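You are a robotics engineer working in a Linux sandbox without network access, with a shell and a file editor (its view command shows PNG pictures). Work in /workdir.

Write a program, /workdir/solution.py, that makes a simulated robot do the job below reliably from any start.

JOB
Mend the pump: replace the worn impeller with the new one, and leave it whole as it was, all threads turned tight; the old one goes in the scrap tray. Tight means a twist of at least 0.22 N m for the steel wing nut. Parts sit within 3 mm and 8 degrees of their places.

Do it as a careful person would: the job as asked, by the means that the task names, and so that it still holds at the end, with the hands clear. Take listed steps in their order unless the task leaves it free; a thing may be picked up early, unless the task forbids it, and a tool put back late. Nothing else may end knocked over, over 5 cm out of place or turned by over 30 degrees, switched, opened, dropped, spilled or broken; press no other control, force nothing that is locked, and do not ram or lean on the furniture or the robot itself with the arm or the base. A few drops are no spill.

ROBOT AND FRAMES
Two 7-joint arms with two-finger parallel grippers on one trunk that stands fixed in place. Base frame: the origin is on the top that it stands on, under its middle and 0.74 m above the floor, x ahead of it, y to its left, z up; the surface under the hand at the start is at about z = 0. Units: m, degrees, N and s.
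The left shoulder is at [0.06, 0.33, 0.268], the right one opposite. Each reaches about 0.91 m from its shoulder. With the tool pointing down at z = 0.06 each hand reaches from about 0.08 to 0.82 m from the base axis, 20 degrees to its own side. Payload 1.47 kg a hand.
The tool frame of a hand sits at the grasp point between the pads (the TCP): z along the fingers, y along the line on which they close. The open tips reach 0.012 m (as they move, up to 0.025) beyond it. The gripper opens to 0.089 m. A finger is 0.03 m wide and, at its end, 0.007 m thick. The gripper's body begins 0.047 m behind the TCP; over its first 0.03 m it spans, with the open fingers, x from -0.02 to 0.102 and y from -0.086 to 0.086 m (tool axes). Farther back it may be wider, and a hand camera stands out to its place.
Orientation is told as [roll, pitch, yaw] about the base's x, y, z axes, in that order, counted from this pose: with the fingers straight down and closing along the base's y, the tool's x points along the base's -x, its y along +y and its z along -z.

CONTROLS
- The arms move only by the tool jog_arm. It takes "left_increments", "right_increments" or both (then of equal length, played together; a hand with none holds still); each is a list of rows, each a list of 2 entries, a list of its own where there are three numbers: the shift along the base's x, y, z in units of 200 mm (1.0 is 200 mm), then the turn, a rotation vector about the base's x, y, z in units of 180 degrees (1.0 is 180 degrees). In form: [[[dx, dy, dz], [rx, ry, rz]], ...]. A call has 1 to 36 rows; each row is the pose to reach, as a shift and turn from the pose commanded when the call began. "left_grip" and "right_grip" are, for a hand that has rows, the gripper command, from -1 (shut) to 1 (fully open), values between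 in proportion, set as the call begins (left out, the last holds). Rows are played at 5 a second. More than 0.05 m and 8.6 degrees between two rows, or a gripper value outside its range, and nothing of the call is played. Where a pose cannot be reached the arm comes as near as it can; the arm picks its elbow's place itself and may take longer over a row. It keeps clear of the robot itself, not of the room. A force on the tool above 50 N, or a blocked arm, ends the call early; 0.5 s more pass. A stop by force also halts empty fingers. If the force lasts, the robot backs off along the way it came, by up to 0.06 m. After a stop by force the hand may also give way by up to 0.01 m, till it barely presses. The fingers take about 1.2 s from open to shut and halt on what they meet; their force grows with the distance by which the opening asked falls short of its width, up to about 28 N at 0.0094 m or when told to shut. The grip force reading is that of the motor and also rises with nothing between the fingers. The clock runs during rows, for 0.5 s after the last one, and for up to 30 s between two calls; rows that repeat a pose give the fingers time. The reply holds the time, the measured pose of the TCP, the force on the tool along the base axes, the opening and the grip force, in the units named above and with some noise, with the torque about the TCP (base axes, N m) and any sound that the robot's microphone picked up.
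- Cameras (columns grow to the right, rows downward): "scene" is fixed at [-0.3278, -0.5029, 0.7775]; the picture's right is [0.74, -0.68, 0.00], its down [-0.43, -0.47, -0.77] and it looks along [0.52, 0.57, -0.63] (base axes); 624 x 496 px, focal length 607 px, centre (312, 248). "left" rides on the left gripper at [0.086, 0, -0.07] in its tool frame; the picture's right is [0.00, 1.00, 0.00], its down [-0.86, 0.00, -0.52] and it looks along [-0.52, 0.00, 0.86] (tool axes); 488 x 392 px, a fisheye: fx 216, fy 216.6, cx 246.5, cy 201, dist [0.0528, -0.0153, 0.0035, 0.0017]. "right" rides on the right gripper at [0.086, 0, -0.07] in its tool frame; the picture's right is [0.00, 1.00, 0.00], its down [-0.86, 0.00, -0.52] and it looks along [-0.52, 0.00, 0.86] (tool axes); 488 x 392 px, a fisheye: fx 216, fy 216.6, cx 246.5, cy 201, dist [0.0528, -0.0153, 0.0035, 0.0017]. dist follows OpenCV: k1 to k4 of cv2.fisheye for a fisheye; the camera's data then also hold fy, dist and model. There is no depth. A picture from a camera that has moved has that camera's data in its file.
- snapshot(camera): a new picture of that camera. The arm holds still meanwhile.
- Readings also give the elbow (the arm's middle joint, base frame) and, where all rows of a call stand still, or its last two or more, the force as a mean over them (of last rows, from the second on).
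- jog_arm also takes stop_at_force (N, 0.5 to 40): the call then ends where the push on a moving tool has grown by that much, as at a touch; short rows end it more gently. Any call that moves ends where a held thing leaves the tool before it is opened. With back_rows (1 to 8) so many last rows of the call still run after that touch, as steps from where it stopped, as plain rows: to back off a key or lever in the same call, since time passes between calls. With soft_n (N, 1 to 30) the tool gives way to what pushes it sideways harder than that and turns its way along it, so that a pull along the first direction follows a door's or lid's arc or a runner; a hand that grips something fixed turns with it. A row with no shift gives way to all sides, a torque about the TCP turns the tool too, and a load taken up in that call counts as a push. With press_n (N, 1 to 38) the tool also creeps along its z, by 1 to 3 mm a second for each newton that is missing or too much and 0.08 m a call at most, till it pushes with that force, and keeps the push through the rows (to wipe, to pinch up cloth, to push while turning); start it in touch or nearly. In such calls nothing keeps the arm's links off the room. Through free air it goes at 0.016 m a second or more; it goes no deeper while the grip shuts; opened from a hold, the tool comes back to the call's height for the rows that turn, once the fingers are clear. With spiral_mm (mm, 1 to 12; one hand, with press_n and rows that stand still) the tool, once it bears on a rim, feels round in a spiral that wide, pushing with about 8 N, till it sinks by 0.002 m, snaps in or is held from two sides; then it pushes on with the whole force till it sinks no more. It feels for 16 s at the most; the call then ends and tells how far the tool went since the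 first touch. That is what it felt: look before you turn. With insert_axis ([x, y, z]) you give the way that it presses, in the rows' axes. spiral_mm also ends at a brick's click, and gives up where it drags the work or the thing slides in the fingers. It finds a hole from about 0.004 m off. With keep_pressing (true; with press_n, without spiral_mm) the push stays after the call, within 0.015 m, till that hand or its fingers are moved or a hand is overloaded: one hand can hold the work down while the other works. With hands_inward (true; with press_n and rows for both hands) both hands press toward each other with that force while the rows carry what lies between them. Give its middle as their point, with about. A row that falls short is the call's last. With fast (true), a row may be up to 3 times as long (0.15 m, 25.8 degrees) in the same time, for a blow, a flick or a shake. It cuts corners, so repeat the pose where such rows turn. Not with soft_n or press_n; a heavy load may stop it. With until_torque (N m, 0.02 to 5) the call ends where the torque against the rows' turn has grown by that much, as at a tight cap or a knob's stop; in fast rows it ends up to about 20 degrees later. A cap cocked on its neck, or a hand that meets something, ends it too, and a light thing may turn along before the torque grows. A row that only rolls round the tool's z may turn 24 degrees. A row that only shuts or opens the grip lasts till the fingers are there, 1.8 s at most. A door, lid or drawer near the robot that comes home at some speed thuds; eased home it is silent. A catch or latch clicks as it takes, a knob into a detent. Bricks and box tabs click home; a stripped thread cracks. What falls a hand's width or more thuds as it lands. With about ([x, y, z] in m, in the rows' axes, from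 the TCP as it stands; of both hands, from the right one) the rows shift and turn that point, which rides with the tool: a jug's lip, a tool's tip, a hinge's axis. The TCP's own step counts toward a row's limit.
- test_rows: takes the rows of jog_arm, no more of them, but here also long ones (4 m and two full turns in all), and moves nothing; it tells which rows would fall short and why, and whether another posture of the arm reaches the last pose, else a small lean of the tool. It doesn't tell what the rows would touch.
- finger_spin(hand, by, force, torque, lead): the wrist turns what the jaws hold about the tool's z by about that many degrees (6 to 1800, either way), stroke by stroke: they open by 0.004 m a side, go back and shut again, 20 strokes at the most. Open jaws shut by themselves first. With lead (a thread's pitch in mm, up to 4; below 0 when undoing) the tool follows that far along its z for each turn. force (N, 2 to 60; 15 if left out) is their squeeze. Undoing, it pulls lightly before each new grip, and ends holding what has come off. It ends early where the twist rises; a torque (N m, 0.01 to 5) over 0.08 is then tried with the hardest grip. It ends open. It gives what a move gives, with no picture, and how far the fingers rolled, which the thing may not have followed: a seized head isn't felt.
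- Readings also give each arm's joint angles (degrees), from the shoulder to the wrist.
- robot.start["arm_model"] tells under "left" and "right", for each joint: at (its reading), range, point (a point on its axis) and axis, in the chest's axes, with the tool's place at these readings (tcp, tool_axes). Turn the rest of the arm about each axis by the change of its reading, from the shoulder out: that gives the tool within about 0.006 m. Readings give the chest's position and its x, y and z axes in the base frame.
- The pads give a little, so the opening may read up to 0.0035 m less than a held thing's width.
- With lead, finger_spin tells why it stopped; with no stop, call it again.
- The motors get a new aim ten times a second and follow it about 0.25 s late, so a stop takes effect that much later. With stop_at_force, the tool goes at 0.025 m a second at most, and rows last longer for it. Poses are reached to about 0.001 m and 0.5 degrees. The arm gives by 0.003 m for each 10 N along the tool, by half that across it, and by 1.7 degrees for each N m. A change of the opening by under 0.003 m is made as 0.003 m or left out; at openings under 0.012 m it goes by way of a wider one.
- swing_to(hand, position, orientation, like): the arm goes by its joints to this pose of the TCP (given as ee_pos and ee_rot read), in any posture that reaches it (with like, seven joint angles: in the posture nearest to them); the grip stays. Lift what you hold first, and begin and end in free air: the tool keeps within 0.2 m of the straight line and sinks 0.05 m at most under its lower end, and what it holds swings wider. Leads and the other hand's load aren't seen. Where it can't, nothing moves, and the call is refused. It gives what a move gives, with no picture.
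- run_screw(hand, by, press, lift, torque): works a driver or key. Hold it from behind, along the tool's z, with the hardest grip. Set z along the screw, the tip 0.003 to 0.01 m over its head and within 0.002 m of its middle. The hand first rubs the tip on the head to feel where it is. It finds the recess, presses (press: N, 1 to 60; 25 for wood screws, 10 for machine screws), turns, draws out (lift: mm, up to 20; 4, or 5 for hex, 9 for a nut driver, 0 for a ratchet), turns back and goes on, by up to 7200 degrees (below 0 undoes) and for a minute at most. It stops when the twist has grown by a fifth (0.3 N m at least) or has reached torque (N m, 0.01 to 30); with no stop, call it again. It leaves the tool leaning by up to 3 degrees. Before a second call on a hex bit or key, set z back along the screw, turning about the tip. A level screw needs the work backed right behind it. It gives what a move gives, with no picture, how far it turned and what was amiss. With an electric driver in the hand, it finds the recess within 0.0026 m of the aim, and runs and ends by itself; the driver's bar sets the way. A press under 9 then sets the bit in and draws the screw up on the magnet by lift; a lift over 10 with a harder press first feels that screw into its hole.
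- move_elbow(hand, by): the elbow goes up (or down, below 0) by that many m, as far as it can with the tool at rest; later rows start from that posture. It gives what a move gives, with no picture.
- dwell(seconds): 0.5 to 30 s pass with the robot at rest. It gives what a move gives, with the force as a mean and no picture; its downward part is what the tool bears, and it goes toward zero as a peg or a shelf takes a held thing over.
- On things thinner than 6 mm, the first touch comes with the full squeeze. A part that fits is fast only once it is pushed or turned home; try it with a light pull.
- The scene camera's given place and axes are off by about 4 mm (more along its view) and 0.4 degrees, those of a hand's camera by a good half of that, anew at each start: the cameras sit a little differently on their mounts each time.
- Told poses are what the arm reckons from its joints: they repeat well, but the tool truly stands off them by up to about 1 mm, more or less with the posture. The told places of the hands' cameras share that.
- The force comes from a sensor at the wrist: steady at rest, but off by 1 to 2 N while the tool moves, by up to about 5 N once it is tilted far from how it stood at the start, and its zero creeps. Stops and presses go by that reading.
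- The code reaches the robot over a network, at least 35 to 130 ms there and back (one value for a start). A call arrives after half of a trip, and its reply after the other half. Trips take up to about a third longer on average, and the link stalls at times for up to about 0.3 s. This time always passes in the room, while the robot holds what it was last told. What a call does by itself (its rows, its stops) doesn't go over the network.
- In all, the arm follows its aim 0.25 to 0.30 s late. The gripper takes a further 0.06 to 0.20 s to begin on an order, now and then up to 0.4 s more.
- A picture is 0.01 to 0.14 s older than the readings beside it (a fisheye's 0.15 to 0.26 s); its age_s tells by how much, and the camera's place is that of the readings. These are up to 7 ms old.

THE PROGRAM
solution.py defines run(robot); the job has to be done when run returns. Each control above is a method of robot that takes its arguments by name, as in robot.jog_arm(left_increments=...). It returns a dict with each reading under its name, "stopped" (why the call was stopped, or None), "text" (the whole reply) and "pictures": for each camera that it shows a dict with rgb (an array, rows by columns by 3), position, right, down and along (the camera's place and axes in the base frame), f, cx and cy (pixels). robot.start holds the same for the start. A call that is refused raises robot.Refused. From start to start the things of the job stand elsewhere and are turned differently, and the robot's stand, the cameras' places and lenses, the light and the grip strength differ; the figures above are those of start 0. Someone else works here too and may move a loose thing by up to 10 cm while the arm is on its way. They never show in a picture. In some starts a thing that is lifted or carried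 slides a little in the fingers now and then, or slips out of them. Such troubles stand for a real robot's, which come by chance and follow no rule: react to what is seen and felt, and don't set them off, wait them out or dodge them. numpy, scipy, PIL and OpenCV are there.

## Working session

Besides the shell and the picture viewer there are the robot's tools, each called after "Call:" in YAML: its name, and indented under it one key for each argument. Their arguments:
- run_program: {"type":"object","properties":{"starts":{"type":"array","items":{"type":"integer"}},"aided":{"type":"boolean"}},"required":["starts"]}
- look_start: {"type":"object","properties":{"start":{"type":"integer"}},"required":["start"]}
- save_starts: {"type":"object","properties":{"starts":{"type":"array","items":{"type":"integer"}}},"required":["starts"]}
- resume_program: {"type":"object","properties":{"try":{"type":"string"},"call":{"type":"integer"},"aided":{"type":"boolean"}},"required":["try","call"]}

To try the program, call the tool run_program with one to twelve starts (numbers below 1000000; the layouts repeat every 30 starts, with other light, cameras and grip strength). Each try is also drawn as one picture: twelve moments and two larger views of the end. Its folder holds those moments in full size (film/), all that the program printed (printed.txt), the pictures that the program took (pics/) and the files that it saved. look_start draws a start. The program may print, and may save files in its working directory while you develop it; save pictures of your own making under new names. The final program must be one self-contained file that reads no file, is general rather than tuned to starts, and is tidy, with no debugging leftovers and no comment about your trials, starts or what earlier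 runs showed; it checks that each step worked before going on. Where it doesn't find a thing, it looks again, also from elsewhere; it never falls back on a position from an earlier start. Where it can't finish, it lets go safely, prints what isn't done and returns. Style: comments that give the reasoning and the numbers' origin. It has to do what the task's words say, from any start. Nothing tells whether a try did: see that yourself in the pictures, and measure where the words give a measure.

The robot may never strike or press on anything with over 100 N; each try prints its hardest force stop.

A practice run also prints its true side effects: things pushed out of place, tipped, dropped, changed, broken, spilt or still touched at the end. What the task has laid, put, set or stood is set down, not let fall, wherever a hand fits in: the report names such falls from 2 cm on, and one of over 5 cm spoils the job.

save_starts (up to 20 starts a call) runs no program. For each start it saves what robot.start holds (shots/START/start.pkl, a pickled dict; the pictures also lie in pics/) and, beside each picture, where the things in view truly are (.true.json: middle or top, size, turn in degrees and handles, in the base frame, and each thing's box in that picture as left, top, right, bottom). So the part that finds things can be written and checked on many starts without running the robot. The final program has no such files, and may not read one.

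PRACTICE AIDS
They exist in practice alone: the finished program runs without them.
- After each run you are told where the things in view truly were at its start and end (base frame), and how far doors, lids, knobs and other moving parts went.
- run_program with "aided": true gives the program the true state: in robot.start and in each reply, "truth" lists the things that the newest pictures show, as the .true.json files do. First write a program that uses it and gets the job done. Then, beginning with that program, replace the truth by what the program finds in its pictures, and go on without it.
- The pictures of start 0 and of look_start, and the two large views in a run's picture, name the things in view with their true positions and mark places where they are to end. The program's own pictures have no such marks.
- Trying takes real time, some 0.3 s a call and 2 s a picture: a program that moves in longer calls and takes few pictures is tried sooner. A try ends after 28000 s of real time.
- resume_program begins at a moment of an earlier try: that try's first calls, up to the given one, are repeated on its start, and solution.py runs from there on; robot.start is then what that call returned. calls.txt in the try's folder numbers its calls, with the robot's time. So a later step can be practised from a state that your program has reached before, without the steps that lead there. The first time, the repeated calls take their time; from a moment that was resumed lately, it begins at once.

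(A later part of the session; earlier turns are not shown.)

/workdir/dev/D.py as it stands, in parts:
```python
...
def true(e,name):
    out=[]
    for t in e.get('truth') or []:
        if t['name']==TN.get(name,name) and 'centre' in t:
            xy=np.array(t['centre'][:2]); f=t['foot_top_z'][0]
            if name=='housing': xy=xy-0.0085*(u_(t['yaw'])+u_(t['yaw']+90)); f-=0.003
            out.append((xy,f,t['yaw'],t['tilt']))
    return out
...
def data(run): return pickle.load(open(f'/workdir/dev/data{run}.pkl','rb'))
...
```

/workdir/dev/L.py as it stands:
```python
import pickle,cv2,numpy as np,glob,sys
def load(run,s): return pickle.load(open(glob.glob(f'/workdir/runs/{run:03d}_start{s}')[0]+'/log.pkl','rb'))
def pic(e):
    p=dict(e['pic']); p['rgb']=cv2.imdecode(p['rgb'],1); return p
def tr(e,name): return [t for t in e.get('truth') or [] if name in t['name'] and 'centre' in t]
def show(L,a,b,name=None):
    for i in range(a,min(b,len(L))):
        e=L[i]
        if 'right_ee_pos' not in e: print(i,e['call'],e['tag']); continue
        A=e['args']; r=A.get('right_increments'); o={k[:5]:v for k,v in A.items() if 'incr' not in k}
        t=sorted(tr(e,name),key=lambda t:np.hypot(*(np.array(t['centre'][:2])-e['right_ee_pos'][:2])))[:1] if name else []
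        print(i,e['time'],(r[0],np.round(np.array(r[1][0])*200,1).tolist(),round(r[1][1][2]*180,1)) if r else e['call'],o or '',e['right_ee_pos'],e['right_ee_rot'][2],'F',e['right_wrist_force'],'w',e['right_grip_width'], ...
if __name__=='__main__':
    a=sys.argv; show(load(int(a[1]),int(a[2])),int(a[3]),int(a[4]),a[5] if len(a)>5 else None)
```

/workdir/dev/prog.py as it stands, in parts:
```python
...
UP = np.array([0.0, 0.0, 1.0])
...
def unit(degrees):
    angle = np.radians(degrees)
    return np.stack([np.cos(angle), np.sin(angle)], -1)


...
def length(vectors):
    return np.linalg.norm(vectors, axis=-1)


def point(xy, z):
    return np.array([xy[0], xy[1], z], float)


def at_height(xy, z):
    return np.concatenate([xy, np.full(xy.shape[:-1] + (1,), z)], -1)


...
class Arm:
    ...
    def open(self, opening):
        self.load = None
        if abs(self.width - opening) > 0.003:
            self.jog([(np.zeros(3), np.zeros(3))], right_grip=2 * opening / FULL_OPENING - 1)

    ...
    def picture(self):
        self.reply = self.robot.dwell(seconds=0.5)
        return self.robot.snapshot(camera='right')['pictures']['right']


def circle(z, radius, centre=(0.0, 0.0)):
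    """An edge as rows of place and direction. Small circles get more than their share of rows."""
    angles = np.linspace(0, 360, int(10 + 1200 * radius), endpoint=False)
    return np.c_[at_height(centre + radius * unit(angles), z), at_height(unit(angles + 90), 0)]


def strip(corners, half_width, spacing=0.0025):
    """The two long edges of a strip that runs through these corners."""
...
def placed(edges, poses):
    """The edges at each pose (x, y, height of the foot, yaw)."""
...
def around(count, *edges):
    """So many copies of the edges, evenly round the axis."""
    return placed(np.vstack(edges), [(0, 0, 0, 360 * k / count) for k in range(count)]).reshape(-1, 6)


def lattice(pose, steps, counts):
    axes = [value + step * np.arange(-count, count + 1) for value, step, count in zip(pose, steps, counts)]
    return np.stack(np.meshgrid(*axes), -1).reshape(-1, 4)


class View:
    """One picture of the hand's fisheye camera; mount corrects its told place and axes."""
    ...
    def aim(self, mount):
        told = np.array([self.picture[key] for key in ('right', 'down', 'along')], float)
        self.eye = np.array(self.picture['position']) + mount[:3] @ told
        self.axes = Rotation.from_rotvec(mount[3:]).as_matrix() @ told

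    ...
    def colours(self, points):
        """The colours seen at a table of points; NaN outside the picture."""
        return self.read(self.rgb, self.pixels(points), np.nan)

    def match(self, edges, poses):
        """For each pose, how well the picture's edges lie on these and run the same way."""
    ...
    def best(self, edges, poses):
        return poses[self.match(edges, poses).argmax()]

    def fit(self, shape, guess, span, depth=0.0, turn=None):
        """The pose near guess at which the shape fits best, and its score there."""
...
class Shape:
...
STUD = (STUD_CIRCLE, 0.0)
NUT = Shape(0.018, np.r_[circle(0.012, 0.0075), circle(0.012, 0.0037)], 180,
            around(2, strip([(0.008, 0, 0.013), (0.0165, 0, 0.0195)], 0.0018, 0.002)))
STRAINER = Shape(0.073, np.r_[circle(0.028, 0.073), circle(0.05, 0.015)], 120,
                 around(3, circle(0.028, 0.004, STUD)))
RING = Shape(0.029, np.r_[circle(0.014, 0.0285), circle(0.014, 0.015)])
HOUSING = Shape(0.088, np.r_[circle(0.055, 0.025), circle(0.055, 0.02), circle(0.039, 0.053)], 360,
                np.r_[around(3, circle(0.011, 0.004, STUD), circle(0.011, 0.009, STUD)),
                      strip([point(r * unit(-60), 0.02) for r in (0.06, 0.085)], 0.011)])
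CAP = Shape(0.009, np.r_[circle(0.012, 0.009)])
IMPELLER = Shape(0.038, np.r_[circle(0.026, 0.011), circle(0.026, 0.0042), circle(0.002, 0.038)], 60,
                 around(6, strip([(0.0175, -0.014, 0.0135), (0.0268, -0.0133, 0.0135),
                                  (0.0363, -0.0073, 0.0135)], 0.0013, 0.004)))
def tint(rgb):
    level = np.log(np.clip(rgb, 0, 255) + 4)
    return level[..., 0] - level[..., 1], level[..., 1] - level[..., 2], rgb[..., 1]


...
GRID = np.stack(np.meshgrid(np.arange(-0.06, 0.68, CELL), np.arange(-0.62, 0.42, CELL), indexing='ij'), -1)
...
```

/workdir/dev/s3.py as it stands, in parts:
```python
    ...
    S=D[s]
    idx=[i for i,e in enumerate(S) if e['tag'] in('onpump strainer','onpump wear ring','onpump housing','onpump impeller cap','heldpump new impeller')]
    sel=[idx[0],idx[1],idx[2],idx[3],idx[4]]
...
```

View /workdir/pics/b.png

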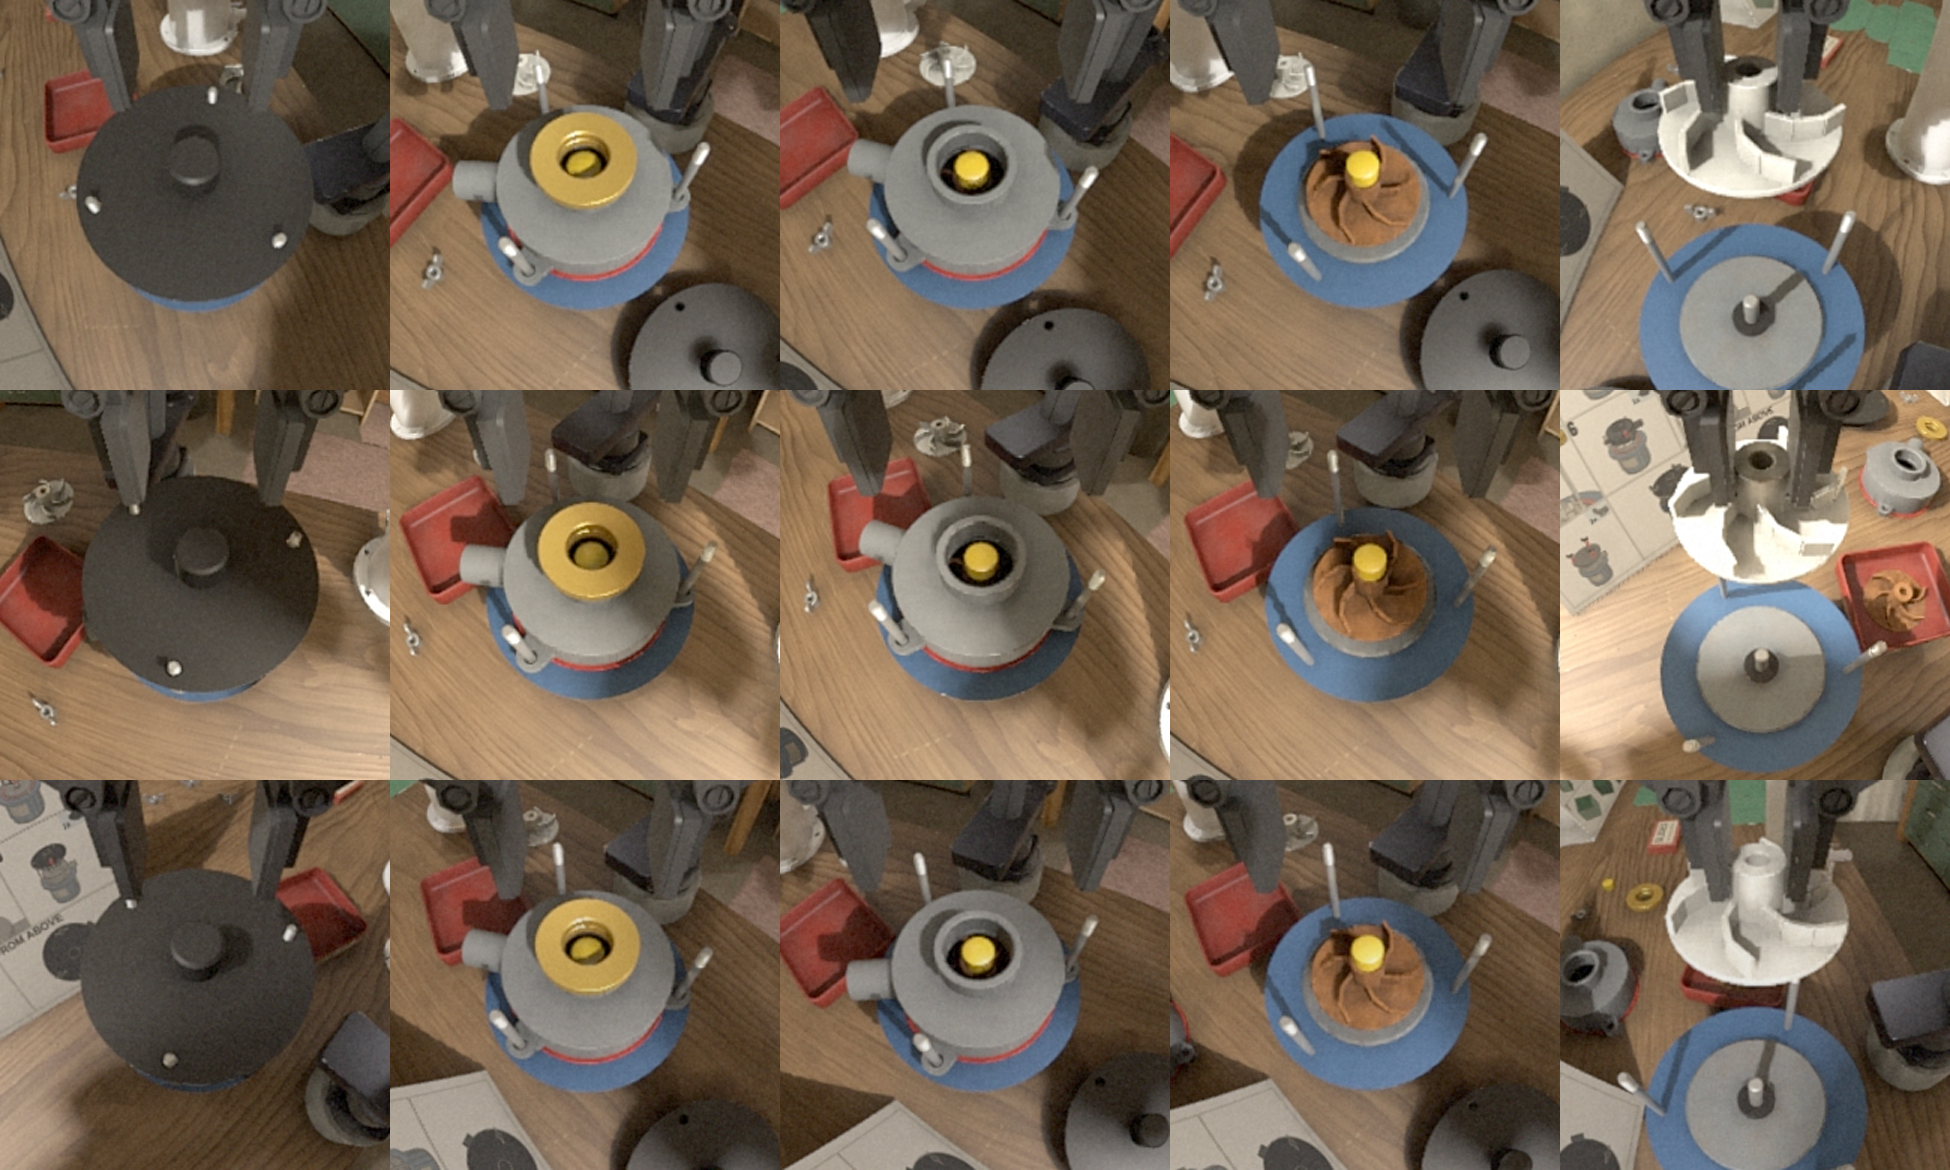

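```bash
cd /workdir && cat src/[a-d]_*.py > dev/prog.py && cat > dev/s4.py <<'E'
from D import *
import prog as P, time
from prog import *
np.set_printoptions(precision=2,suppress=True,linewidth=200)
D=data(19); rng=np.random.default_rng(0)
def calib(views,c,wz=0.3):
    seen=[]
    for v in views:
        v.aim(np.zeros(6))
        p,sc=v.fit(Shape(0.073,STRAINER.rims[:97]),np.r_[c,0.139,0],0.010,depth=0.012)
        seen.append(v.axes@(point(p[:2],p[2]+0.028)-v.eye))
    def res(x):
        out=[x[2:5]/0.0025,x[5:]/0.004]
        for v,q in zip(views,seen):
            v.aim(x[2:]); d=v.axes@(point(x[:2],0.167)-v.eye)-q
            n=q/length(q); d=d-(1-wz)*(d@n)*n
            out.append(d/0.0003)
        return np.concatenate(out)
    s=least_squares(res,np.r_[c,np.zeros(6)],x_scale=0.001)
    return s.x,s.fun[6:].reshape(-1,3)*0.3
M={}
for s,S in D.items():
    C=[e for e in S if e['tag']=='calib']; t=true(C[0],'strainer')[0][0]
    V=[View(pic(e),np.zeros(6)) for e in C]; t0=time.time()
    x,r=calib(V,t+0.002); M[s]=x[2:]
    print(s,(x[:2]-t)*1e3,C[0]['off']*1e3,x[2:]*1e3,C[0]['mount']*1e3,np.abs(r).max(0),round(time.time()-t0,1))
pickle.dump(M,open('dev/m19.pkl','wb'))
E
cd dev && python3 -c "
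import prog as P; print(len(P.circle(0.028,0.073)))"; cd .. ; python3 dev/s4.py
```

```text
97
11 [-0.6  0.6] [-0.62  0.55] [ 1.35  3.45 -6.61  1.92 -0.81 -0.13] [ 1.19  3.64 -6.54  1.45 -1.22 -0.5 ] [0.07 0.07 0.22] 1.3
12 [ 0.06 -0.51] [ 0.02 -0.54] [ 2.22  1.46 -2.71  1.08 -1.15 -0.16] [ 2.56  1.4  -2.54  1.44  0.47  0.47] [0.15 0.22 0.12] 1.1
13 [0.48 0.18] [0.43 0.17] [-0.73 -1.03 -2.86 -1.71  0.61  0.2 ] [-0.96 -0.85 -2.75 -1.92 -0.26 -0.15] [0.12 0.16 0.17] 1.1
14 [0.17 0.45] [0.11 0.38] [ 2.   -0.42 -1.36  1.15 -2.19 -0.84] [ 1.49 -0.76 -0.93  2.58 -4.07 -2.33] [0.1  0.15 0.11] 0.9
16 [0.18 0.24] [0.06 0.18] [ 0.15 -0.73 -7.91  1.4  -0.43 -0.29] [-0.   -1.27 -7.66  3.79 -0.83 -0.73] [0.26 0.28 0.25] 1.2
19 [-1.04  0.22] [-1.11  0.16] [ 1.75  0.58 -2.6   0.63 -2.36 -0.99] [ 1.53  0.09 -2.28  3.19 -2.87 -1.66] [0.26 0.2  0.44] 1.3
20 [-0.57 -0.06] [-0.64 -0.08] [ 0.67  1.46 -3.94  1.53 -2.17 -1.14] [ 0.27  1.46 -3.6   1.37 -3.36 -1.82] [0.12 0.13 0.22] 1.2
22 [0.4  0.61] [0.38 0.6 ] [-1.34  2.17 -2.33  2.57  0.17 -0.23] [-1.52  1.91 -1.92  3.41 -0.62 -0.79] [0.08 0.21 0.19] 1.2
26 [-0.08 -0.8 ] [-0.14 -0.83] [ 1.99  0.89 -4.05  2.35 -0.64  0.19] [ 2.2   0.4  -3.71  4.47  0.22  0.63] [0.11 0.2  0.21] 1.3
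28 [0.25 1.31] [0.17 1.32] [-4.17 -0.17 -3.67 -1.33  1.99  0.07] [-4.13 -0.42 -3.55  0.19  2.2   0.4 ] [0.11 0.23 0.11] 1.3
7 [1.26 0.78] [1.21 0.73] [ 1.88 -0.57  1.38  1.36 -0.88 -0.03] [ 2.05 -0.97  1.69  3.04  0.11  0.43] [0.16 0.15 0.1 ] 1.3
9 [-1.11 -0.08] [-1.18 -0.05] [-2.37 -1.41 -1.34 -0.67  0.94 -0.04] [-2.47 -1.42 -0.88 -0.96  0.32 -0.22] [0.22 0.17 0.21] 1.3
```

```bash
cd /workdir && cat > dev/s5.py <<'E'
from D import *
import prog as P, time
from prog import *
np.set_printoptions(precision=2,suppress=True,linewidth=200)
D=data(19); rng=np.random.default_rng(0); M=pickle.load(open('dev/m19.pkl','rb'))
SH={'wing nut':NUT,'impeller cap':CAP,'wear ring':RING,'new impeller':IMPELLER,'worn impeller':IMPELLER,'housing':HOUSING,'strainer':STRAINER}
FOOT={'impeller cap':0.139,'wear ring':0.148,'new impeller':0.112,'worn impeller':0.112,'housing':0.1,'strainer':0.139}
def pumptrue(e):
    for n in('pump motor',):
        t=true(e,n)
        if t: return t[0]
for zt,r in ((0.175,0.003),(0.174,0.003),(0.1745,0.0027),(0.173,0.003)):
  STUDS=around(3,circle(zt,r,STUD))
  print(zt,r)
  for name in FOOT:
    R=[]
    for s,S in D.items():
        for k,e in enumerate(S):
            if e['tag']!='onpump '+name or (name=='strainer' and S[k-1]['tag'].endswith(('onpump wing nut','onpump strainer'))): continue
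            t=pumptrue(e)
            if t is None: t=true(e,name)[0]; t=(t[0],0,-90)
            v=View(pic(e),M[s]); sh=SH[name]
            p,sc=v.fit(Shape(sh.radius,sh.rims),np.r_[t[0],FOOT[name],0],0.005)
            q=v.best(STUDS,lattice(np.r_[p[:2],0,0],(0,0,0,0.1),(0,0,0,80)))
            q2=v.best(STUDS,lattice(q,(0.0002,0.0002,0,0.2),(6,6,0,3)))
            f,_=v.fit(Shape(0.07,circle(0.1,0.074)),np.r_[t[0],0,0],0.005)
            R.append([*(p[:2]-t[0]-e['off'])*1e3,q[3]-t[2]-90,v.match(STUDS,q[None])[0],*(q2-q)[:2]*1e3,q2[3]-t[2]-90,*(f[:2]-p[:2])*1e3])
    R=np.array(R); print(' ',name[:8].ljust(8),len(R),'mean',R.mean(0),'sd',R.std(0),'min score',R[:,3].min().round(2))
E
python3 dev/s5.py
```

```text
0.175 0.003
  impeller 20 mean [ 0.57  0.48 -0.51  0.61  0.07 -0.12 -0.56 -0.39 -0.45] sd [0.3  0.29 1.73 0.14 0.43 0.45 1.69 0.17 0.22] min score 0.32
  wear rin 19 mean [ 0.12 -0.13  0.5   0.49  0.29  0.45  0.58  0.2   0.51] sd [0.58 0.43 1.84 0.15 0.44 0.34 1.87 0.66 0.47] min score 0.16
  new impe 9 mean [ 0.41  0.33 -0.08  0.53  0.29  0.09 -0.08 -0.28 -0.14] sd [0.33 0.29 0.27 0.12 0.41 0.53 0.39 0.29 0.26] min score 0.29
  worn imp 9 mean [ 0.1  -0.03 -0.4   0.52  0.27  0.09 -0.38  0.15  0.05] sd [0.2  0.3  1.49 0.1  0.53 0.3  1.73 0.21 0.13] min score 0.34
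  housing  19 mean [ 0.3   0.21 -0.21  0.52  0.29  0.17 -0.17 -0.02  0.32] sd [0.48 0.35 1.32 0.14 0.43 0.36 1.26 0.31 0.43] min score 0.27
  strainer 19 mean [ 0.19 -0.04  0.63  0.79  0.32  0.41  0.53  0.5   0.59] sd [0.34 0.48 1.56 0.2  0.64 0.49 1.68 0.42 0.51] min score 0.43
0.174 0.003
  impeller 20 mean [ 0.57  0.48  0.07  0.6   0.08 -0.23  0.03 -0.39 -0.45] sd [0.3  0.29 0.62 0.11 0.43 0.29 0.6  0.17 0.22] min score 0.37
  wear rin 19 mean [ 0.12 -0.13  0.02  0.48  0.4   0.41  0.08  0.2   0.51] sd [0.58 0.43 2.3  0.15 0.48 0.56 2.3  0.66 0.47] min score 0.14
  new impe 9 mean [ 0.41  0.33  0.27  0.51  0.11 -0.04  0.13 -0.28 -0.14] sd [0.33 0.29 0.25 0.07 0.34 0.65 0.39 0.29 0.26] min score 0.41
  worn imp 9 mean [ 0.1  -0.03  0.09  0.54  0.49  0.33  0.22  0.15  0.05] sd [0.2  0.3  0.4  0.09 0.23 0.45 0.65 0.21 0.13] min score 0.41
  housing  19 mean [ 0.3   0.21 -0.4   0.51  0.14 -0.01 -0.49 -0.02  0.32] sd [0.48 0.35 1.58 0.11 0.51 0.39 1.51 0.31 0.43] min score 0.3
  strainer 19 mean [ 0.19 -0.04  0.07  0.82  0.33  0.44 -0.07  0.5   0.59] sd [0.34 0.48 0.33 0.18 0.51 0.51 0.44 0.42 0.51] min score 0.46
0.1745 0.0027
  impeller 20 mean [ 0.57  0.48  0.11  0.55  0.08 -0.19  0.01 -0.39 -0.45] sd [0.3  0.29 0.71 0.1  0.56 0.61 0.71 0.17 0.22] min score 0.38
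  wear rin 19 mean [ 0.12 -0.13  0.34  0.52  0.08  0.06  0.34  0.2   0.51] sd [0.58 0.43 2.49 0.15 0.49 0.47 2.62 0.66 0.47] min score 0.17
  new impe 9 mean [ 0.41  0.33  0.38  0.51 -0.07 -0.31  0.22 -0.28 -0.14] sd [0.33 0.29 0.37 0.09 0.28 0.78 0.36 0.29 0.26] min score 0.35
  worn imp 9 mean [ 0.1  -0.03 -0.56  0.56  0.   -0.22 -0.53  0.15  0.05] sd [0.2  0.3  1.47 0.08 0.4  0.33 1.49 0.21 0.13] min score 0.45
  housing  19 mean [ 0.3   0.21  0.11  0.49  0.05 -0.07  0.11 -0.02  0.32] sd [0.48 0.35 1.74 0.09 0.43 0.66 1.79 0.31 0.43] min score 0.34
  strainer 19 mean [ 0.19 -0.04  0.08  0.82  0.32  0.32 -0.02  0.5   0.59] sd [0.34 0.48 0.29 0.17 0.59 0.6  0.42 0.42 0.51] min score 0.47
0.173 0.003
  impeller 20 mean [ 0.57  0.48  0.32  0.61  0.06 -0.11  0.2  -0.39 -0.45] sd [0.3  0.29 0.68 0.13 0.4  0.22 0.64 0.17 0.22] min score 0.34
  wear rin 19 mean [ 0.12 -0.13 -0.45  0.46  0.45  0.52 -0.36  0.2   0.51] sd [0.58 0.43 1.57 0.15 0.47 0.58 1.72 0.66 0.47] min score 0.14
  new impe 9 mean [ 0.41  0.33  0.52  0.55  0.02  0.18  0.57 -0.28 -0.14] sd [0.33 0.29 0.52 0.13 0.33 0.39 0.51 0.29 0.26] min score 0.37
  worn imp 9 mean [ 0.1  -0.03  0.34  0.55  0.44  0.22  0.34  0.15  0.05] sd [0.2  0.3  1.28 0.08 0.32 0.36 1.3  0.21 0.13] min score 0.39
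  housing  19 mean [ 0.3   0.21 -0.23  0.54  0.21  0.33 -0.19 -0.02  0.32] sd [0.48 0.35 1.36 0.13 0.4  0.47 1.54 0.31 0.43] min score 0.27
  strainer 19 mean [ 0.19 -0.04  0.02  0.78  0.53  0.54 -0.19  0.5   0.59] sd [0.34 0.48 0.46 0.16 0.54 0.49 0.72 0.42 0.51] min score 0.47
```

```bash
cd /workdir && cat > dev/s5.py <<'E'
from D import *
import prog as P, time
from prog import *
np.set_printoptions(precision=2,suppress=True,linewidth=200)
D=data(19); rng=np.random.default_rng(0); M=pickle.load(open('dev/m19.pkl','rb'))
SH={'wing nut':NUT,'impeller cap':CAP,'wear ring':RING,'new impeller':IMPELLER,'worn impeller':IMPELLER,'housing':HOUSING,'strainer':STRAINER}
FOOT={'impeller cap':0.139,'wear ring':0.148,'new impeller':0.112,'worn impeller':0.112,'housing':0.1,'strainer':0.139}
def pumptrue(e):
    for n in('pump motor',):
        t=true(e,n)
        if t: return t[0]
def rods(eye,pump,phase,z0,r):
    rows=[]
    for k in range(3):
        c=0.062*unit(phase+120*k); d=pump+c-eye[:2]; a=np.array([-d[1],d[0]])/length(d)
        rows+=[np.r_[c+s*r*a,z,UP] for s in(-1,1) for z in np.arange(z0,0.174,0.002)]
        rows+=list(circle(0.174,0.003,c))
    return np.array(rows)
FITS={}
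for name in FOOT:
    for s,S in D.items():
        for k,e in enumerate(S):
            if e['tag']!='onpump '+name or (name=='strainer' and S[k-1]['tag'].endswith(('onpump wing nut','onpump strainer'))): continue
            t=pumptrue(e)
            if t is None: t=true(e,name)[0]; t=(t[0],0,-90)
            v=View(pic(e),M[s]); sh=SH[name]
            p,sc=v.fit(Shape(sh.radius,sh.rims),np.r_[t[0],FOOT[name],0],0.005)
            FITS.setdefault(name,[]).append((v,p,t,e))
for z0,r in ((0.14,0.003),(0.12,0.003),(0.14,0.0027)):
  print(z0,r)
  for name in FOOT:
    R=[]
    for v,p,t,e in FITS[name]:
            STUDS=rods(v.eye,p[:2],0,z0,r)
            q=v.best(STUDS,lattice(np.r_[p[:2],0,0],(0,0,0,0.1),(0,0,0,50)))
            q2=v.best(STUDS,lattice(q,(0.0002,0.0002,0,0.2),(6,6,0,3)))
            R.append([*(p[:2]-t[0]-e['off'])*1e3,q[3]-t[2]-90,v.match(STUDS,q[None])[0],*(q2-q)[:2]*1e3,q2[3]-t[2]-90])
    R=np.array(R); print(' ',name[:8].ljust(8),len(R),'mean',R.mean(0),'sd',R.std(0),'min score',R[:,3].min().round(2),'max',np.abs(R[:,2]).max().round(1))
pipe=lambda w:np.r_[strip([point(r * unit(-60), 0.02) for r in (0.058, 0.086)], w)]
a=np.radians(np.arange(0,181,15)); END=np.c_[0.086+0*a,0.011*np.cos(a),0.02+0.011*np.sin(a),0*a,-np.sin(a),np.cos(a)]
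END=placed(END,(0,0,0,-60))[0]
for nm,E in (('pipe',pipe(0.011)),('pipe12',pipe(0.012)),('end',END),('both',np.r_[pipe(0.0115),END])):
    R=[]
    for v,p,t,e in FITS['housing']+FITS['wear ring']:
        sc=[v.match(E,lattice(np.r_[p[:2],0.1,120*k],(0,0,0,0.5),(0,0,0,3))).max() for k in range(3)]
        R.append([sc[0],max(sc[1:])])
    R=np.array(R); print(nm,np.percentile(R[:,0],[0,10,50]),np.percentile(R[:,1],[50,90,100]),(R[:,0]-R[:,1]).min())
E
python3 dev/s5.py
```

```text
0.14 0.003
  impeller 20 mean [ 0.57  0.48 -0.01  1.18 -0.04 -0.26  0.02] sd [0.3  0.29 0.4  0.13 0.2  0.19 0.41] min score 1.03 max 0.9
  wear rin 19 mean [ 0.12 -0.13 -0.03  1.1   0.29  0.39 -0.02] sd [0.58 0.43 0.79 0.2  0.5  0.43 0.61] min score 0.69 max 2.6
  new impe 9 mean [0.41 0.33 0.17 1.18 0.07 0.02 0.08] sd [0.33 0.29 0.42 0.15 0.33 0.33 0.15] min score 0.95 max 0.7
  worn imp 9 mean [ 0.1  -0.03 -0.16  1.08  0.33  0.22  0.  ] sd [0.2  0.3  0.41 0.12 0.19 0.15 0.43] min score 0.93 max 1.0
  housing  19 mean [ 0.3   0.21  0.09  1.21  0.19  0.07 -0.08] sd [0.48 0.35 0.49 0.14 0.34 0.4  0.44] min score 0.96 max 1.3
  strainer 19 mean [ 0.19 -0.04  0.06  0.72  0.16  0.31  0.01] sd [0.34 0.48 0.36 0.14 0.32 0.48 0.4 ] min score 0.41 max 0.9
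0.12 0.003
  impeller 20 mean [ 0.57  0.48 -0.03  1.38 -0.05 -0.25 -0.07] sd [0.3  0.29 0.33 0.14 0.2  0.2  0.36] min score 1.17 max 0.7
  wear rin 19 mean [ 0.12 -0.13 -0.07  1.04  0.29  0.36 -0.07] sd [0.58 0.43 0.7  0.17 0.47 0.45 0.51] min score 0.7 max 2.1
  new impe 9 mean [ 0.41  0.33  0.08  1.41  0.09  0.02 -0.03] sd [0.33 0.29 0.43 0.16 0.35 0.29 0.13] min score 1.14 max 0.8
  worn imp 9 mean [ 0.1  -0.03 -0.2   1.32  0.27  0.22 -0.07] sd [0.2  0.3  0.37 0.13 0.16 0.15 0.37] min score 1.16 max 1.0
  housing  19 mean [ 0.3   0.21  0.07  1.09  0.19  0.04 -0.13] sd [0.48 0.35 0.46 0.13 0.37 0.42 0.43] min score 0.85 max 1.1
  strainer 19 mean [ 0.19 -0.04  0.04  0.48  0.16  0.29 -0.01] sd [0.34 0.48 0.37 0.1  0.32 0.49 0.4 ] min score 0.28 max 1.0
0.14 0.0027
  impeller 20 mean [ 0.57  0.48  0.03  1.27  0.18 -0.07 -0.09] sd [0.3  0.29 0.37 0.13 0.29 0.19 0.4 ] min score 1.12 max 0.9
  wear rin 19 mean [ 0.12 -0.13 -0.1   1.12  0.45  0.59 -0.14] sd [0.58 0.43 0.7  0.23 0.43 0.42 0.48] min score 0.73 max 1.7
  new impe 9 mean [ 0.41  0.33  0.26  1.24  0.31  0.2  -0.01] sd [0.33 0.29 0.39 0.16 0.38 0.33 0.25] min score 0.92 max 0.8
  worn imp 9 mean [ 0.1  -0.03 -0.23  1.1   0.42  0.4  -0.01] sd [0.2  0.3  0.46 0.13 0.17 0.23 0.44] min score 0.95 max 1.1
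  housing  19 mean [ 0.3   0.21  0.08  1.25  0.37  0.25 -0.15] sd [0.48 0.35 0.51 0.18 0.35 0.39 0.45] min score 0.95 max 1.4
  strainer 19 mean [ 0.19 -0.04  0.06  0.67  0.24  0.45 -0.02] sd [0.34 0.48 0.37 0.15 0.34 0.46 0.42] min score 0.36 max 1.0
pipe [0.54 0.61 0.74] [-0.18  0.07  0.5 ] 0.20678168929850727
pipe12 [0.66 0.74 0.9 ] [-0.17  0.11  0.59] 0.4525359665366523
end [0.62 1.53 1.95] [0.1  0.54 1.22] 0.48806113825888797
both [0.63 1.   1.19] [-0.12  0.27  0.47] 0.620991330675583
```

```bash
cd /workdir && cat > dev/s6.py <<'E'
from L import *
import collections,re
C=collections.Counter()
for s in (7,9,11,12,13,14,16,19,20,22):
    L=load(19,s)
    for e in L:
        for t in e['text']: C[re.sub(r'[-\d.]+','#',t)[:150]]+=1
for k,v in C.most_common(40): print(v,k)
L=load(19,9)
i=[k for k,e in enumerate(L) if e['tag']=='onpump impeller cap' and e['call']=='snapshot']
show(L,i[0]+1,i[0]+8); show(L,i[1]-16,i[1]-2)
L=load(19,14)
i=[k for k,e in enumerate(L) if e['tag']=='onpump impeller cap' and e['call']=='snapshot']
show(L,i[0]+1,i[0]+8); show(L,i[1]-16,i[1]-2)
E
python3 dev/s6.py | cut -c1-210
```

```text
806 head pan, tilt: [#, #]
562 taken
272 stopped in row # (right hand): the force on the tool changed by as much as was asked; the commanded pose now lies on the row's line, as far along as t
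150 every row is in reach
84 stopped in row # (right hand): the torque grew by the amount asked; the commanded pose is now the measured one
28 the right tool went since the first touch: [#, #, #]
22 right hand would fall short: row # (row #: joint #, # at its end (# is at the shoulder); short by # m and # degrees; another posture of the arm reache
21 stopped in row # (right hand): it sank and bears again, or is held from two sides; the commanded pose is now the measured one
12 right hand would fall short: row #, # (row #: the arm would meet the robot's body; short by # m and # degrees; no clear posture reaches the last pose 
11 heard: pop
10 heard: snap
10 right hand would fall short: row # (row #: the arm would meet the robot's body; short by # m and # degrees; another posture of the arm reaches the las
5 right hand would fall short: row # (row #: the arm would meet the robot's body; short by # m and # degrees; no clear posture reaches the last pose fro
5 right hand would fall short: row #, #, # (row #: the arm would meet the robot's body; short by # m and # degrees; no clear posture reaches the last po
4 stopped in row # (right hand): the held thing left the tool; the commanded pose is now the measured one
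2 stopped in row # (right hand): the force on the tool passed its limit at # N (the readings are from after the stop); the commanded pose is now the mea
2 heard: thud
1 right hand would fall short: row # (row #: joint #, # at its end (# is at the shoulder); short by # m and # degrees; no clear posture reaches the last
338 549.1 (1, [0.0, 0.0, 0.0], 0.0) {'right': -0.2808988764044943} [0.1753, -0.0003, 0.24] -151.8 F [-0.1, -0.2, 1.4] w 0.0324 ['head pan, tilt: [-3.9, 63.2]']
339 549.9 (1, [-0.3, 0.3, -28.5], -0.0)  [0.1753, -0.0005, 0.2112] -151.8 F [-0.1, 0.0, 1.5] w 0.0324 ['head pan, tilt: [-3.9, 63.2]']
340 552.4 (9, [-0.3, 0.5, -44.7], 0.0) {'stop_': 5} [0.1749, -0.0, 0.1665] -151.9 F [0.0, -0.2, 1.8] w 0.0324 ['head pan, tilt: [-3.9, 63.2]']
341 553.8 (1, [0.0, 0.0, 0.0], 0.0) {'right': -1} [0.1748, -0.0, 0.1664] -151.9 F [0.1, -0.2, 1.7] w 0.018 ['head pan, tilt: [-3.9, 63.2]']
342 555.3 (4, [0.0, 0.0, 16.1], 0.0) {'stop_': 20} [0.1749, -0.0, 0.1829] -151.8 F [-0.3, -0.3, 1.0] w 0.018 ['head pan, tilt: [-3.9, 63.2]', 'heard: pop']
343 556.3 (2, [0.0, 0.0, 49.6], 0.0)  [0.1747, 0.0, 0.2326] -151.9 F [-0.1, -0.2, 1.1] w 0.018 ['head pan, tilt: [-3.9, 63.2]']
344 560.1 (12, [195.3, -410.0, -0.1], 0.1)  [0.3702, -0.409, 0.2322] -151.9 F [0.0, -0.6, 1.1] w 0.018 ['head pan, tilt: [-3.9, 63.2]']
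429 snapshot heldpump impeller cap
430 662.7 (2, [16.4, 7.9, -70.9], 0.1)  [0.1739, -0.0001, 0.1825] -151.6 F [-0.3, -0.4, 1.3] w 0.018 ['head pan, tilt: [-3.9, 63.2]']
431 663.5 (1, [0.8, 0.1, 0.0], -0.3)  [0.1751, 0.0, 0.1825] -152.1 F [-0.1, -0.5, 1.4] w 0.018 ['head pan, tilt: [-3.9, 63.2]']
432 664.4 (1, [-0.1, 0.0, 0.0], 0.1)  [0.1751, -0.0001, 0.1821] -152.1 F [-0.1, -0.7, 1.1] w 0.018 ['head pan, tilt: [-3.9, 63.2]']
433 665.2 (1, [-0.1, 0.1, 0.3], 0.1)  [0.1752, 0.0, 0.1824] -152.1 F [-0.3, -0.7, 0.7] w 0.018 ['head pan, tilt: [-3.9, 63.2]']
434 667.3 (7, [-0.0, -0.0, -19.9], 0.0) {'stop_': 4} [0.175, -0.0001, 0.1674] -152.1 F [-0.3, -0.6, 2.0] w 0.018 ['head pan, tilt: [-3.9, 63.2]', ' the force on the tool chang']
435 668.4 (2, [-0.0, -0.0, -1.0], 0.0)  [0.175, 0.0001, 0.1673] -152.1 F [-0.5, -0.9, 3.6] w 0.018 ['head pan, tilt: [-3.9, 63.2]']
436 669.4 (2, [-0.0, -0.0, -1.0], 0.0)  [0.1749, 0.0003, 0.1673] -152.1 F [-0.8, -2.5, 6.1] w 0.018 ['head pan, tilt: [-3.9, 63.2]']
437 670.4 (2, [-0.0, -0.0, -1.0], 0.0)  [0.1749, 0.0004, 0.1672] -152.1 F [-1.2, -3.8, 8.8] w 0.018 ['head pan, tilt: [-3.9, 63.2]']
438 671.5 (2, [-0.0, -0.0, -1.0], 0.0)  [0.1748, -0.0, 0.1662] -152.1 F [-1.6, -4.8, 10.1] w 0.018 ['head pan, tilt: [-3.9, 63.2]', 'heard: snap']
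439 672.5 (2, [0.0, 0.0, 3.0], 0.0)  [0.1747, -0.0002, 0.166] -152.1 F [-0.5, 0.0, 1.3] w 0.018 ['head pan, tilt: [-3.9, 63.2]']
440 673.8 (1, [0.0, 0.0, 0.0], 0.0) {'right': -0.2808988764044943} [0.1747, -0.0002, 0.166] -152.1 F [-0.5, -0.2, 1.0] w 0.032 ['head pan, tilt: [-3.9, 63.2]']
441 674.8 (2, [0.0, 0.0, 45.0], 0.0)  [0.1746, -0.0005, 0.2117] -152.1 F [-0.1, -0.2, 1.3] w 0.032 ['head pan, tilt: [-3.9, 63.2]']
442 675.7 (1, [0.0, 0.0, 18.3], 0.0)  [0.1746, 0.0, 0.23] -152.1 F [-0.8, -0.3, 0.8] w 0.032 ['head pan, tilt: [-3.9, 63.2]']
339 540.3 (1, [0.0, 0.0, 0.0], 0.0) {'right': -0.2808988764044943} [0.1745, 0.1005, 0.2398] -141.3 F [-0.3, 0.5, 0.1] w 0.0319 
340 541.2 (1, [0.5, -0.5, -28.3], 0.0)  [0.1757, 0.1002, 0.2113] -141.3 F [-0.6, 0.4, 0.2] w 0.0319 
341 543.6 (9, [-0.7, -0.2, -44.8], 0.0) {'stop_': 5} [0.1747, 0.1001, 0.167] -141.3 F [-0.3, 0.7, 0.4] w 0.0319 
342 544.9 (1, [0.0, 0.0, 0.0], 0.0) {'right': -1} [0.1747, 0.0999, 0.1667] -141.2 F [-1.6, 2.2, 0.6] w 0.0177 
343 546.3 (4, [0.0, 0.0, 15.8], 0.0) {'stop_': 20} [0.175, 0.0995, 0.183] -141.3 F [-0.2, 0.6, 0.3] w 0.0177 ['heard: pop']
344 547.3 (2, [0.0, 0.0, 49.5], 0.0)  [0.1748, 0.0994, 0.2321] -141.3 F [-0.1, 0.4, 0.2] w 0.0177 
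345 550.2 (11, [125.2, -419.4, 0.4], 0.0)  [0.2999, -0.3195, 0.2318] -141.2 F [-0.2, 0.8, 0.4] w 0.0177 
480 710.7 (4, [0.0, 0.0, 135.1], 0.0)  [0.3004, -0.3184, 0.2323] -141.2 F [-0.1, 1.0, 0.4] w 0.0171 
481 713.5 (11, [-140.2, 406.5, 20.2], 0.0)  [0.1601, 0.0877, 0.2522] -141.2 F [-0.1, 0.7, 0.5] w 0.0171 
482 714.6 dwell {'secon': 0.5} [0.1604, 0.0875, 0.2522] -141.2 F [-0.1, 0.8, 0.3] w 0.0171 
483 snapshot heldpump impeller cap
484 715.7 (2, [14.6, 12.5, -69.7], -0.0)  [0.1751, 0.1002, 0.1832] -141.2 F [-0.2, 0.8, 0.3] w 0.0171 
485 717.8 (7, [-0.0, -0.0, -20.7], 0.0) {'stop_': 4} [0.1758, 0.1003, 0.1668] -141.2 F [-0.5, 0.9, 1.6] w 0.0171 [' the force on the tool chang']
486 718.9 (2, [-0.0, -0.0, -1.0], 0.0)  [0.1756, 0.1001, 0.1668] -141.2 F [0.9, 2.7, 2.8] w 0.0171 
487 719.9 (2, [-0.0, -0.0, -1.0], 0.0)  [0.1756, 0.1003, 0.1667] -141.2 F [-0.1, 0.6, 6.3] w 0.0171 
488 720.9 (2, [-0.0, -0.0, -1.0], 0.0)  [0.1754, 0.1003, 0.1666] -141.2 F [0.5, 0.9, 7.7] w 0.0171 
489 722.0 (2, [-0.0, -0.0, -1.0], 0.0)  [0.1757, 0.1009, 0.1654] -141.2 F [0.5, 0.8, 7.8] w 0.0171 ['heard: snap']
490 723.0 (2, [0.0, 0.0, 3.0], 0.0)  [0.1757, 0.1008, 0.1654] -141.2 F [1.4, 4.5, 0.8] w 0.0171 
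491 724.7 (1, [0.0, 0.0, 0.0], 0.0) {'right': -0.2808988764044943} [0.1757, 0.1008, 0.1654] -141.2 F [-0.4, 0.9, 0.7] w 0.0316 
492 725.7 (2, [0.0, 0.0, 45.0], 0.0)  [0.1759, 0.0993, 0.2105] -141.2 F [0.0, 1.0, 0.4] w 0.0316 
493 726.5 (1, [0.0, 0.0, 19.5], 0.0)  [0.1756, 0.0989, 0.2297] -141.3 F [-0.2, 0.7, 0.6] w 0.0316 
```

```bash
cd /workdir && cat > dev/s7.py <<'E'
from D import *
import prog as P, time
from prog import *
np.set_printoptions(precision=2,suppress=True,linewidth=200)
D=data(19); M=pickle.load(open('dev/m19.pkl','rb'))
FACE={'wing nut':(0.012,0.0056),'impeller cap':(0.012,0.005),'wear ring':(0.014,0.022),'new impeller':(0.008,0.025),'worn impeller':(0.008,0.025),'housing':(0.04,0.04),'strainer':(0.028,0.04)}
R={}
for s,S in D.items():
    for e in S:
        v=View(pic(e),M[s]); rgb=v.colours(at_height(GRID,0.0)); r,y,l=tint(rgb); b=(r+y)/2
        w=np.median(b[(r<0.6)&(y<r+0.3)&(l>8)&(b>0.27)])
        for n,(z,rad) in FACE.items():
            if e['tag'].split(' ',1)[-1]!=n or e['tag'].startswith(('held','trouble')): continue
            for t in true(e,n):
                if length(t[0]-e['read']['right_ee_pos'][:2])>0.04: continue
                r,y,l=tint(v.colours(at_height(t[0]+rad*unit(np.arange(0,360,30.)),t[1]+z)[None]))
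                R.setdefault(n,[]).append([np.median(r),np.median(y),np.median(y-r),np.median(w-(r+y)/2),np.median(l)])
        if e['tag']=='tray':
            t=true(e,'scrap tray')[0]; r,y,l=tint(v.colours(at_height(t[0]+0.04*unit(np.arange(0,360,30.)),0.004)[None]))
            R.setdefault('tray',[]).append([np.median(r),np.median(y),np.median(y-r),np.median(w-(r+y)/2),np.median(l)])
        R.setdefault('wood',[]).append([w,0,0,0,0])
for n,a in R.items():
    a=np.array(a); print(n.ljust(14),len(a),'min',a.min(0),'med',np.median(a,0),'max',a.max(0))
E
python3 dev/s7.py
```

```text
wood           630 min [0.33 0.   0.   0.   0.  ] med [0.39 0.   0.   0.   0.  ] max [0.44 0.   0.   0.   0.  ]
wing nut       59 min [ 0.04  0.07  0.    0.21 56.33] med [  0.09   0.14   0.05   0.27 133.63] max [  0.15   0.19   0.08   0.3  223.07]
strainer       67 min [ 0.06  0.07 -0.02  0.17 20.36] med [ 0.12  0.15  0.04  0.27 37.7 ] max [ 0.15  0.24  0.08  0.29 57.98]
wear ring      39 min [ 0.25  0.83  0.54 -0.29 87.99] med [  0.3    0.93   0.62  -0.21 125.41] max [  0.34   0.97   0.68  -0.18 176.45]
housing        43 min [ 0.01  0.03 -0.    0.26 42.1 ] med [  0.05   0.1    0.05   0.31 103.37] max [  0.08   0.16   0.08   0.34 139.51]
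impeller cap   41 min [  0.03   0.59   0.56  -0.55 147.34] med [  0.23   1.36   1.12  -0.42 189.17] max [  0.28   1.65   1.37   0.05 233.37]
worn impeller  18 min [ 0.46  0.51  0.01 -0.26 32.57] med [ 0.52  0.59  0.07 -0.15 62.37] max [ 0.59  0.73  0.12 -0.12 82.08]
tray           9 min [ 0.88  0.17 -0.77 -0.19 35.4 ] med [ 0.92  0.24 -0.66 -0.18 45.5 ] max [ 0.96  0.28 -0.62 -0.17 50.44]
new impeller   18 min [ 0.04  0.08  0.03  0.2  69.52] med [  0.08   0.14   0.07   0.28 147.43] max [  0.13   0.22   0.11   0.3  199.28]
```

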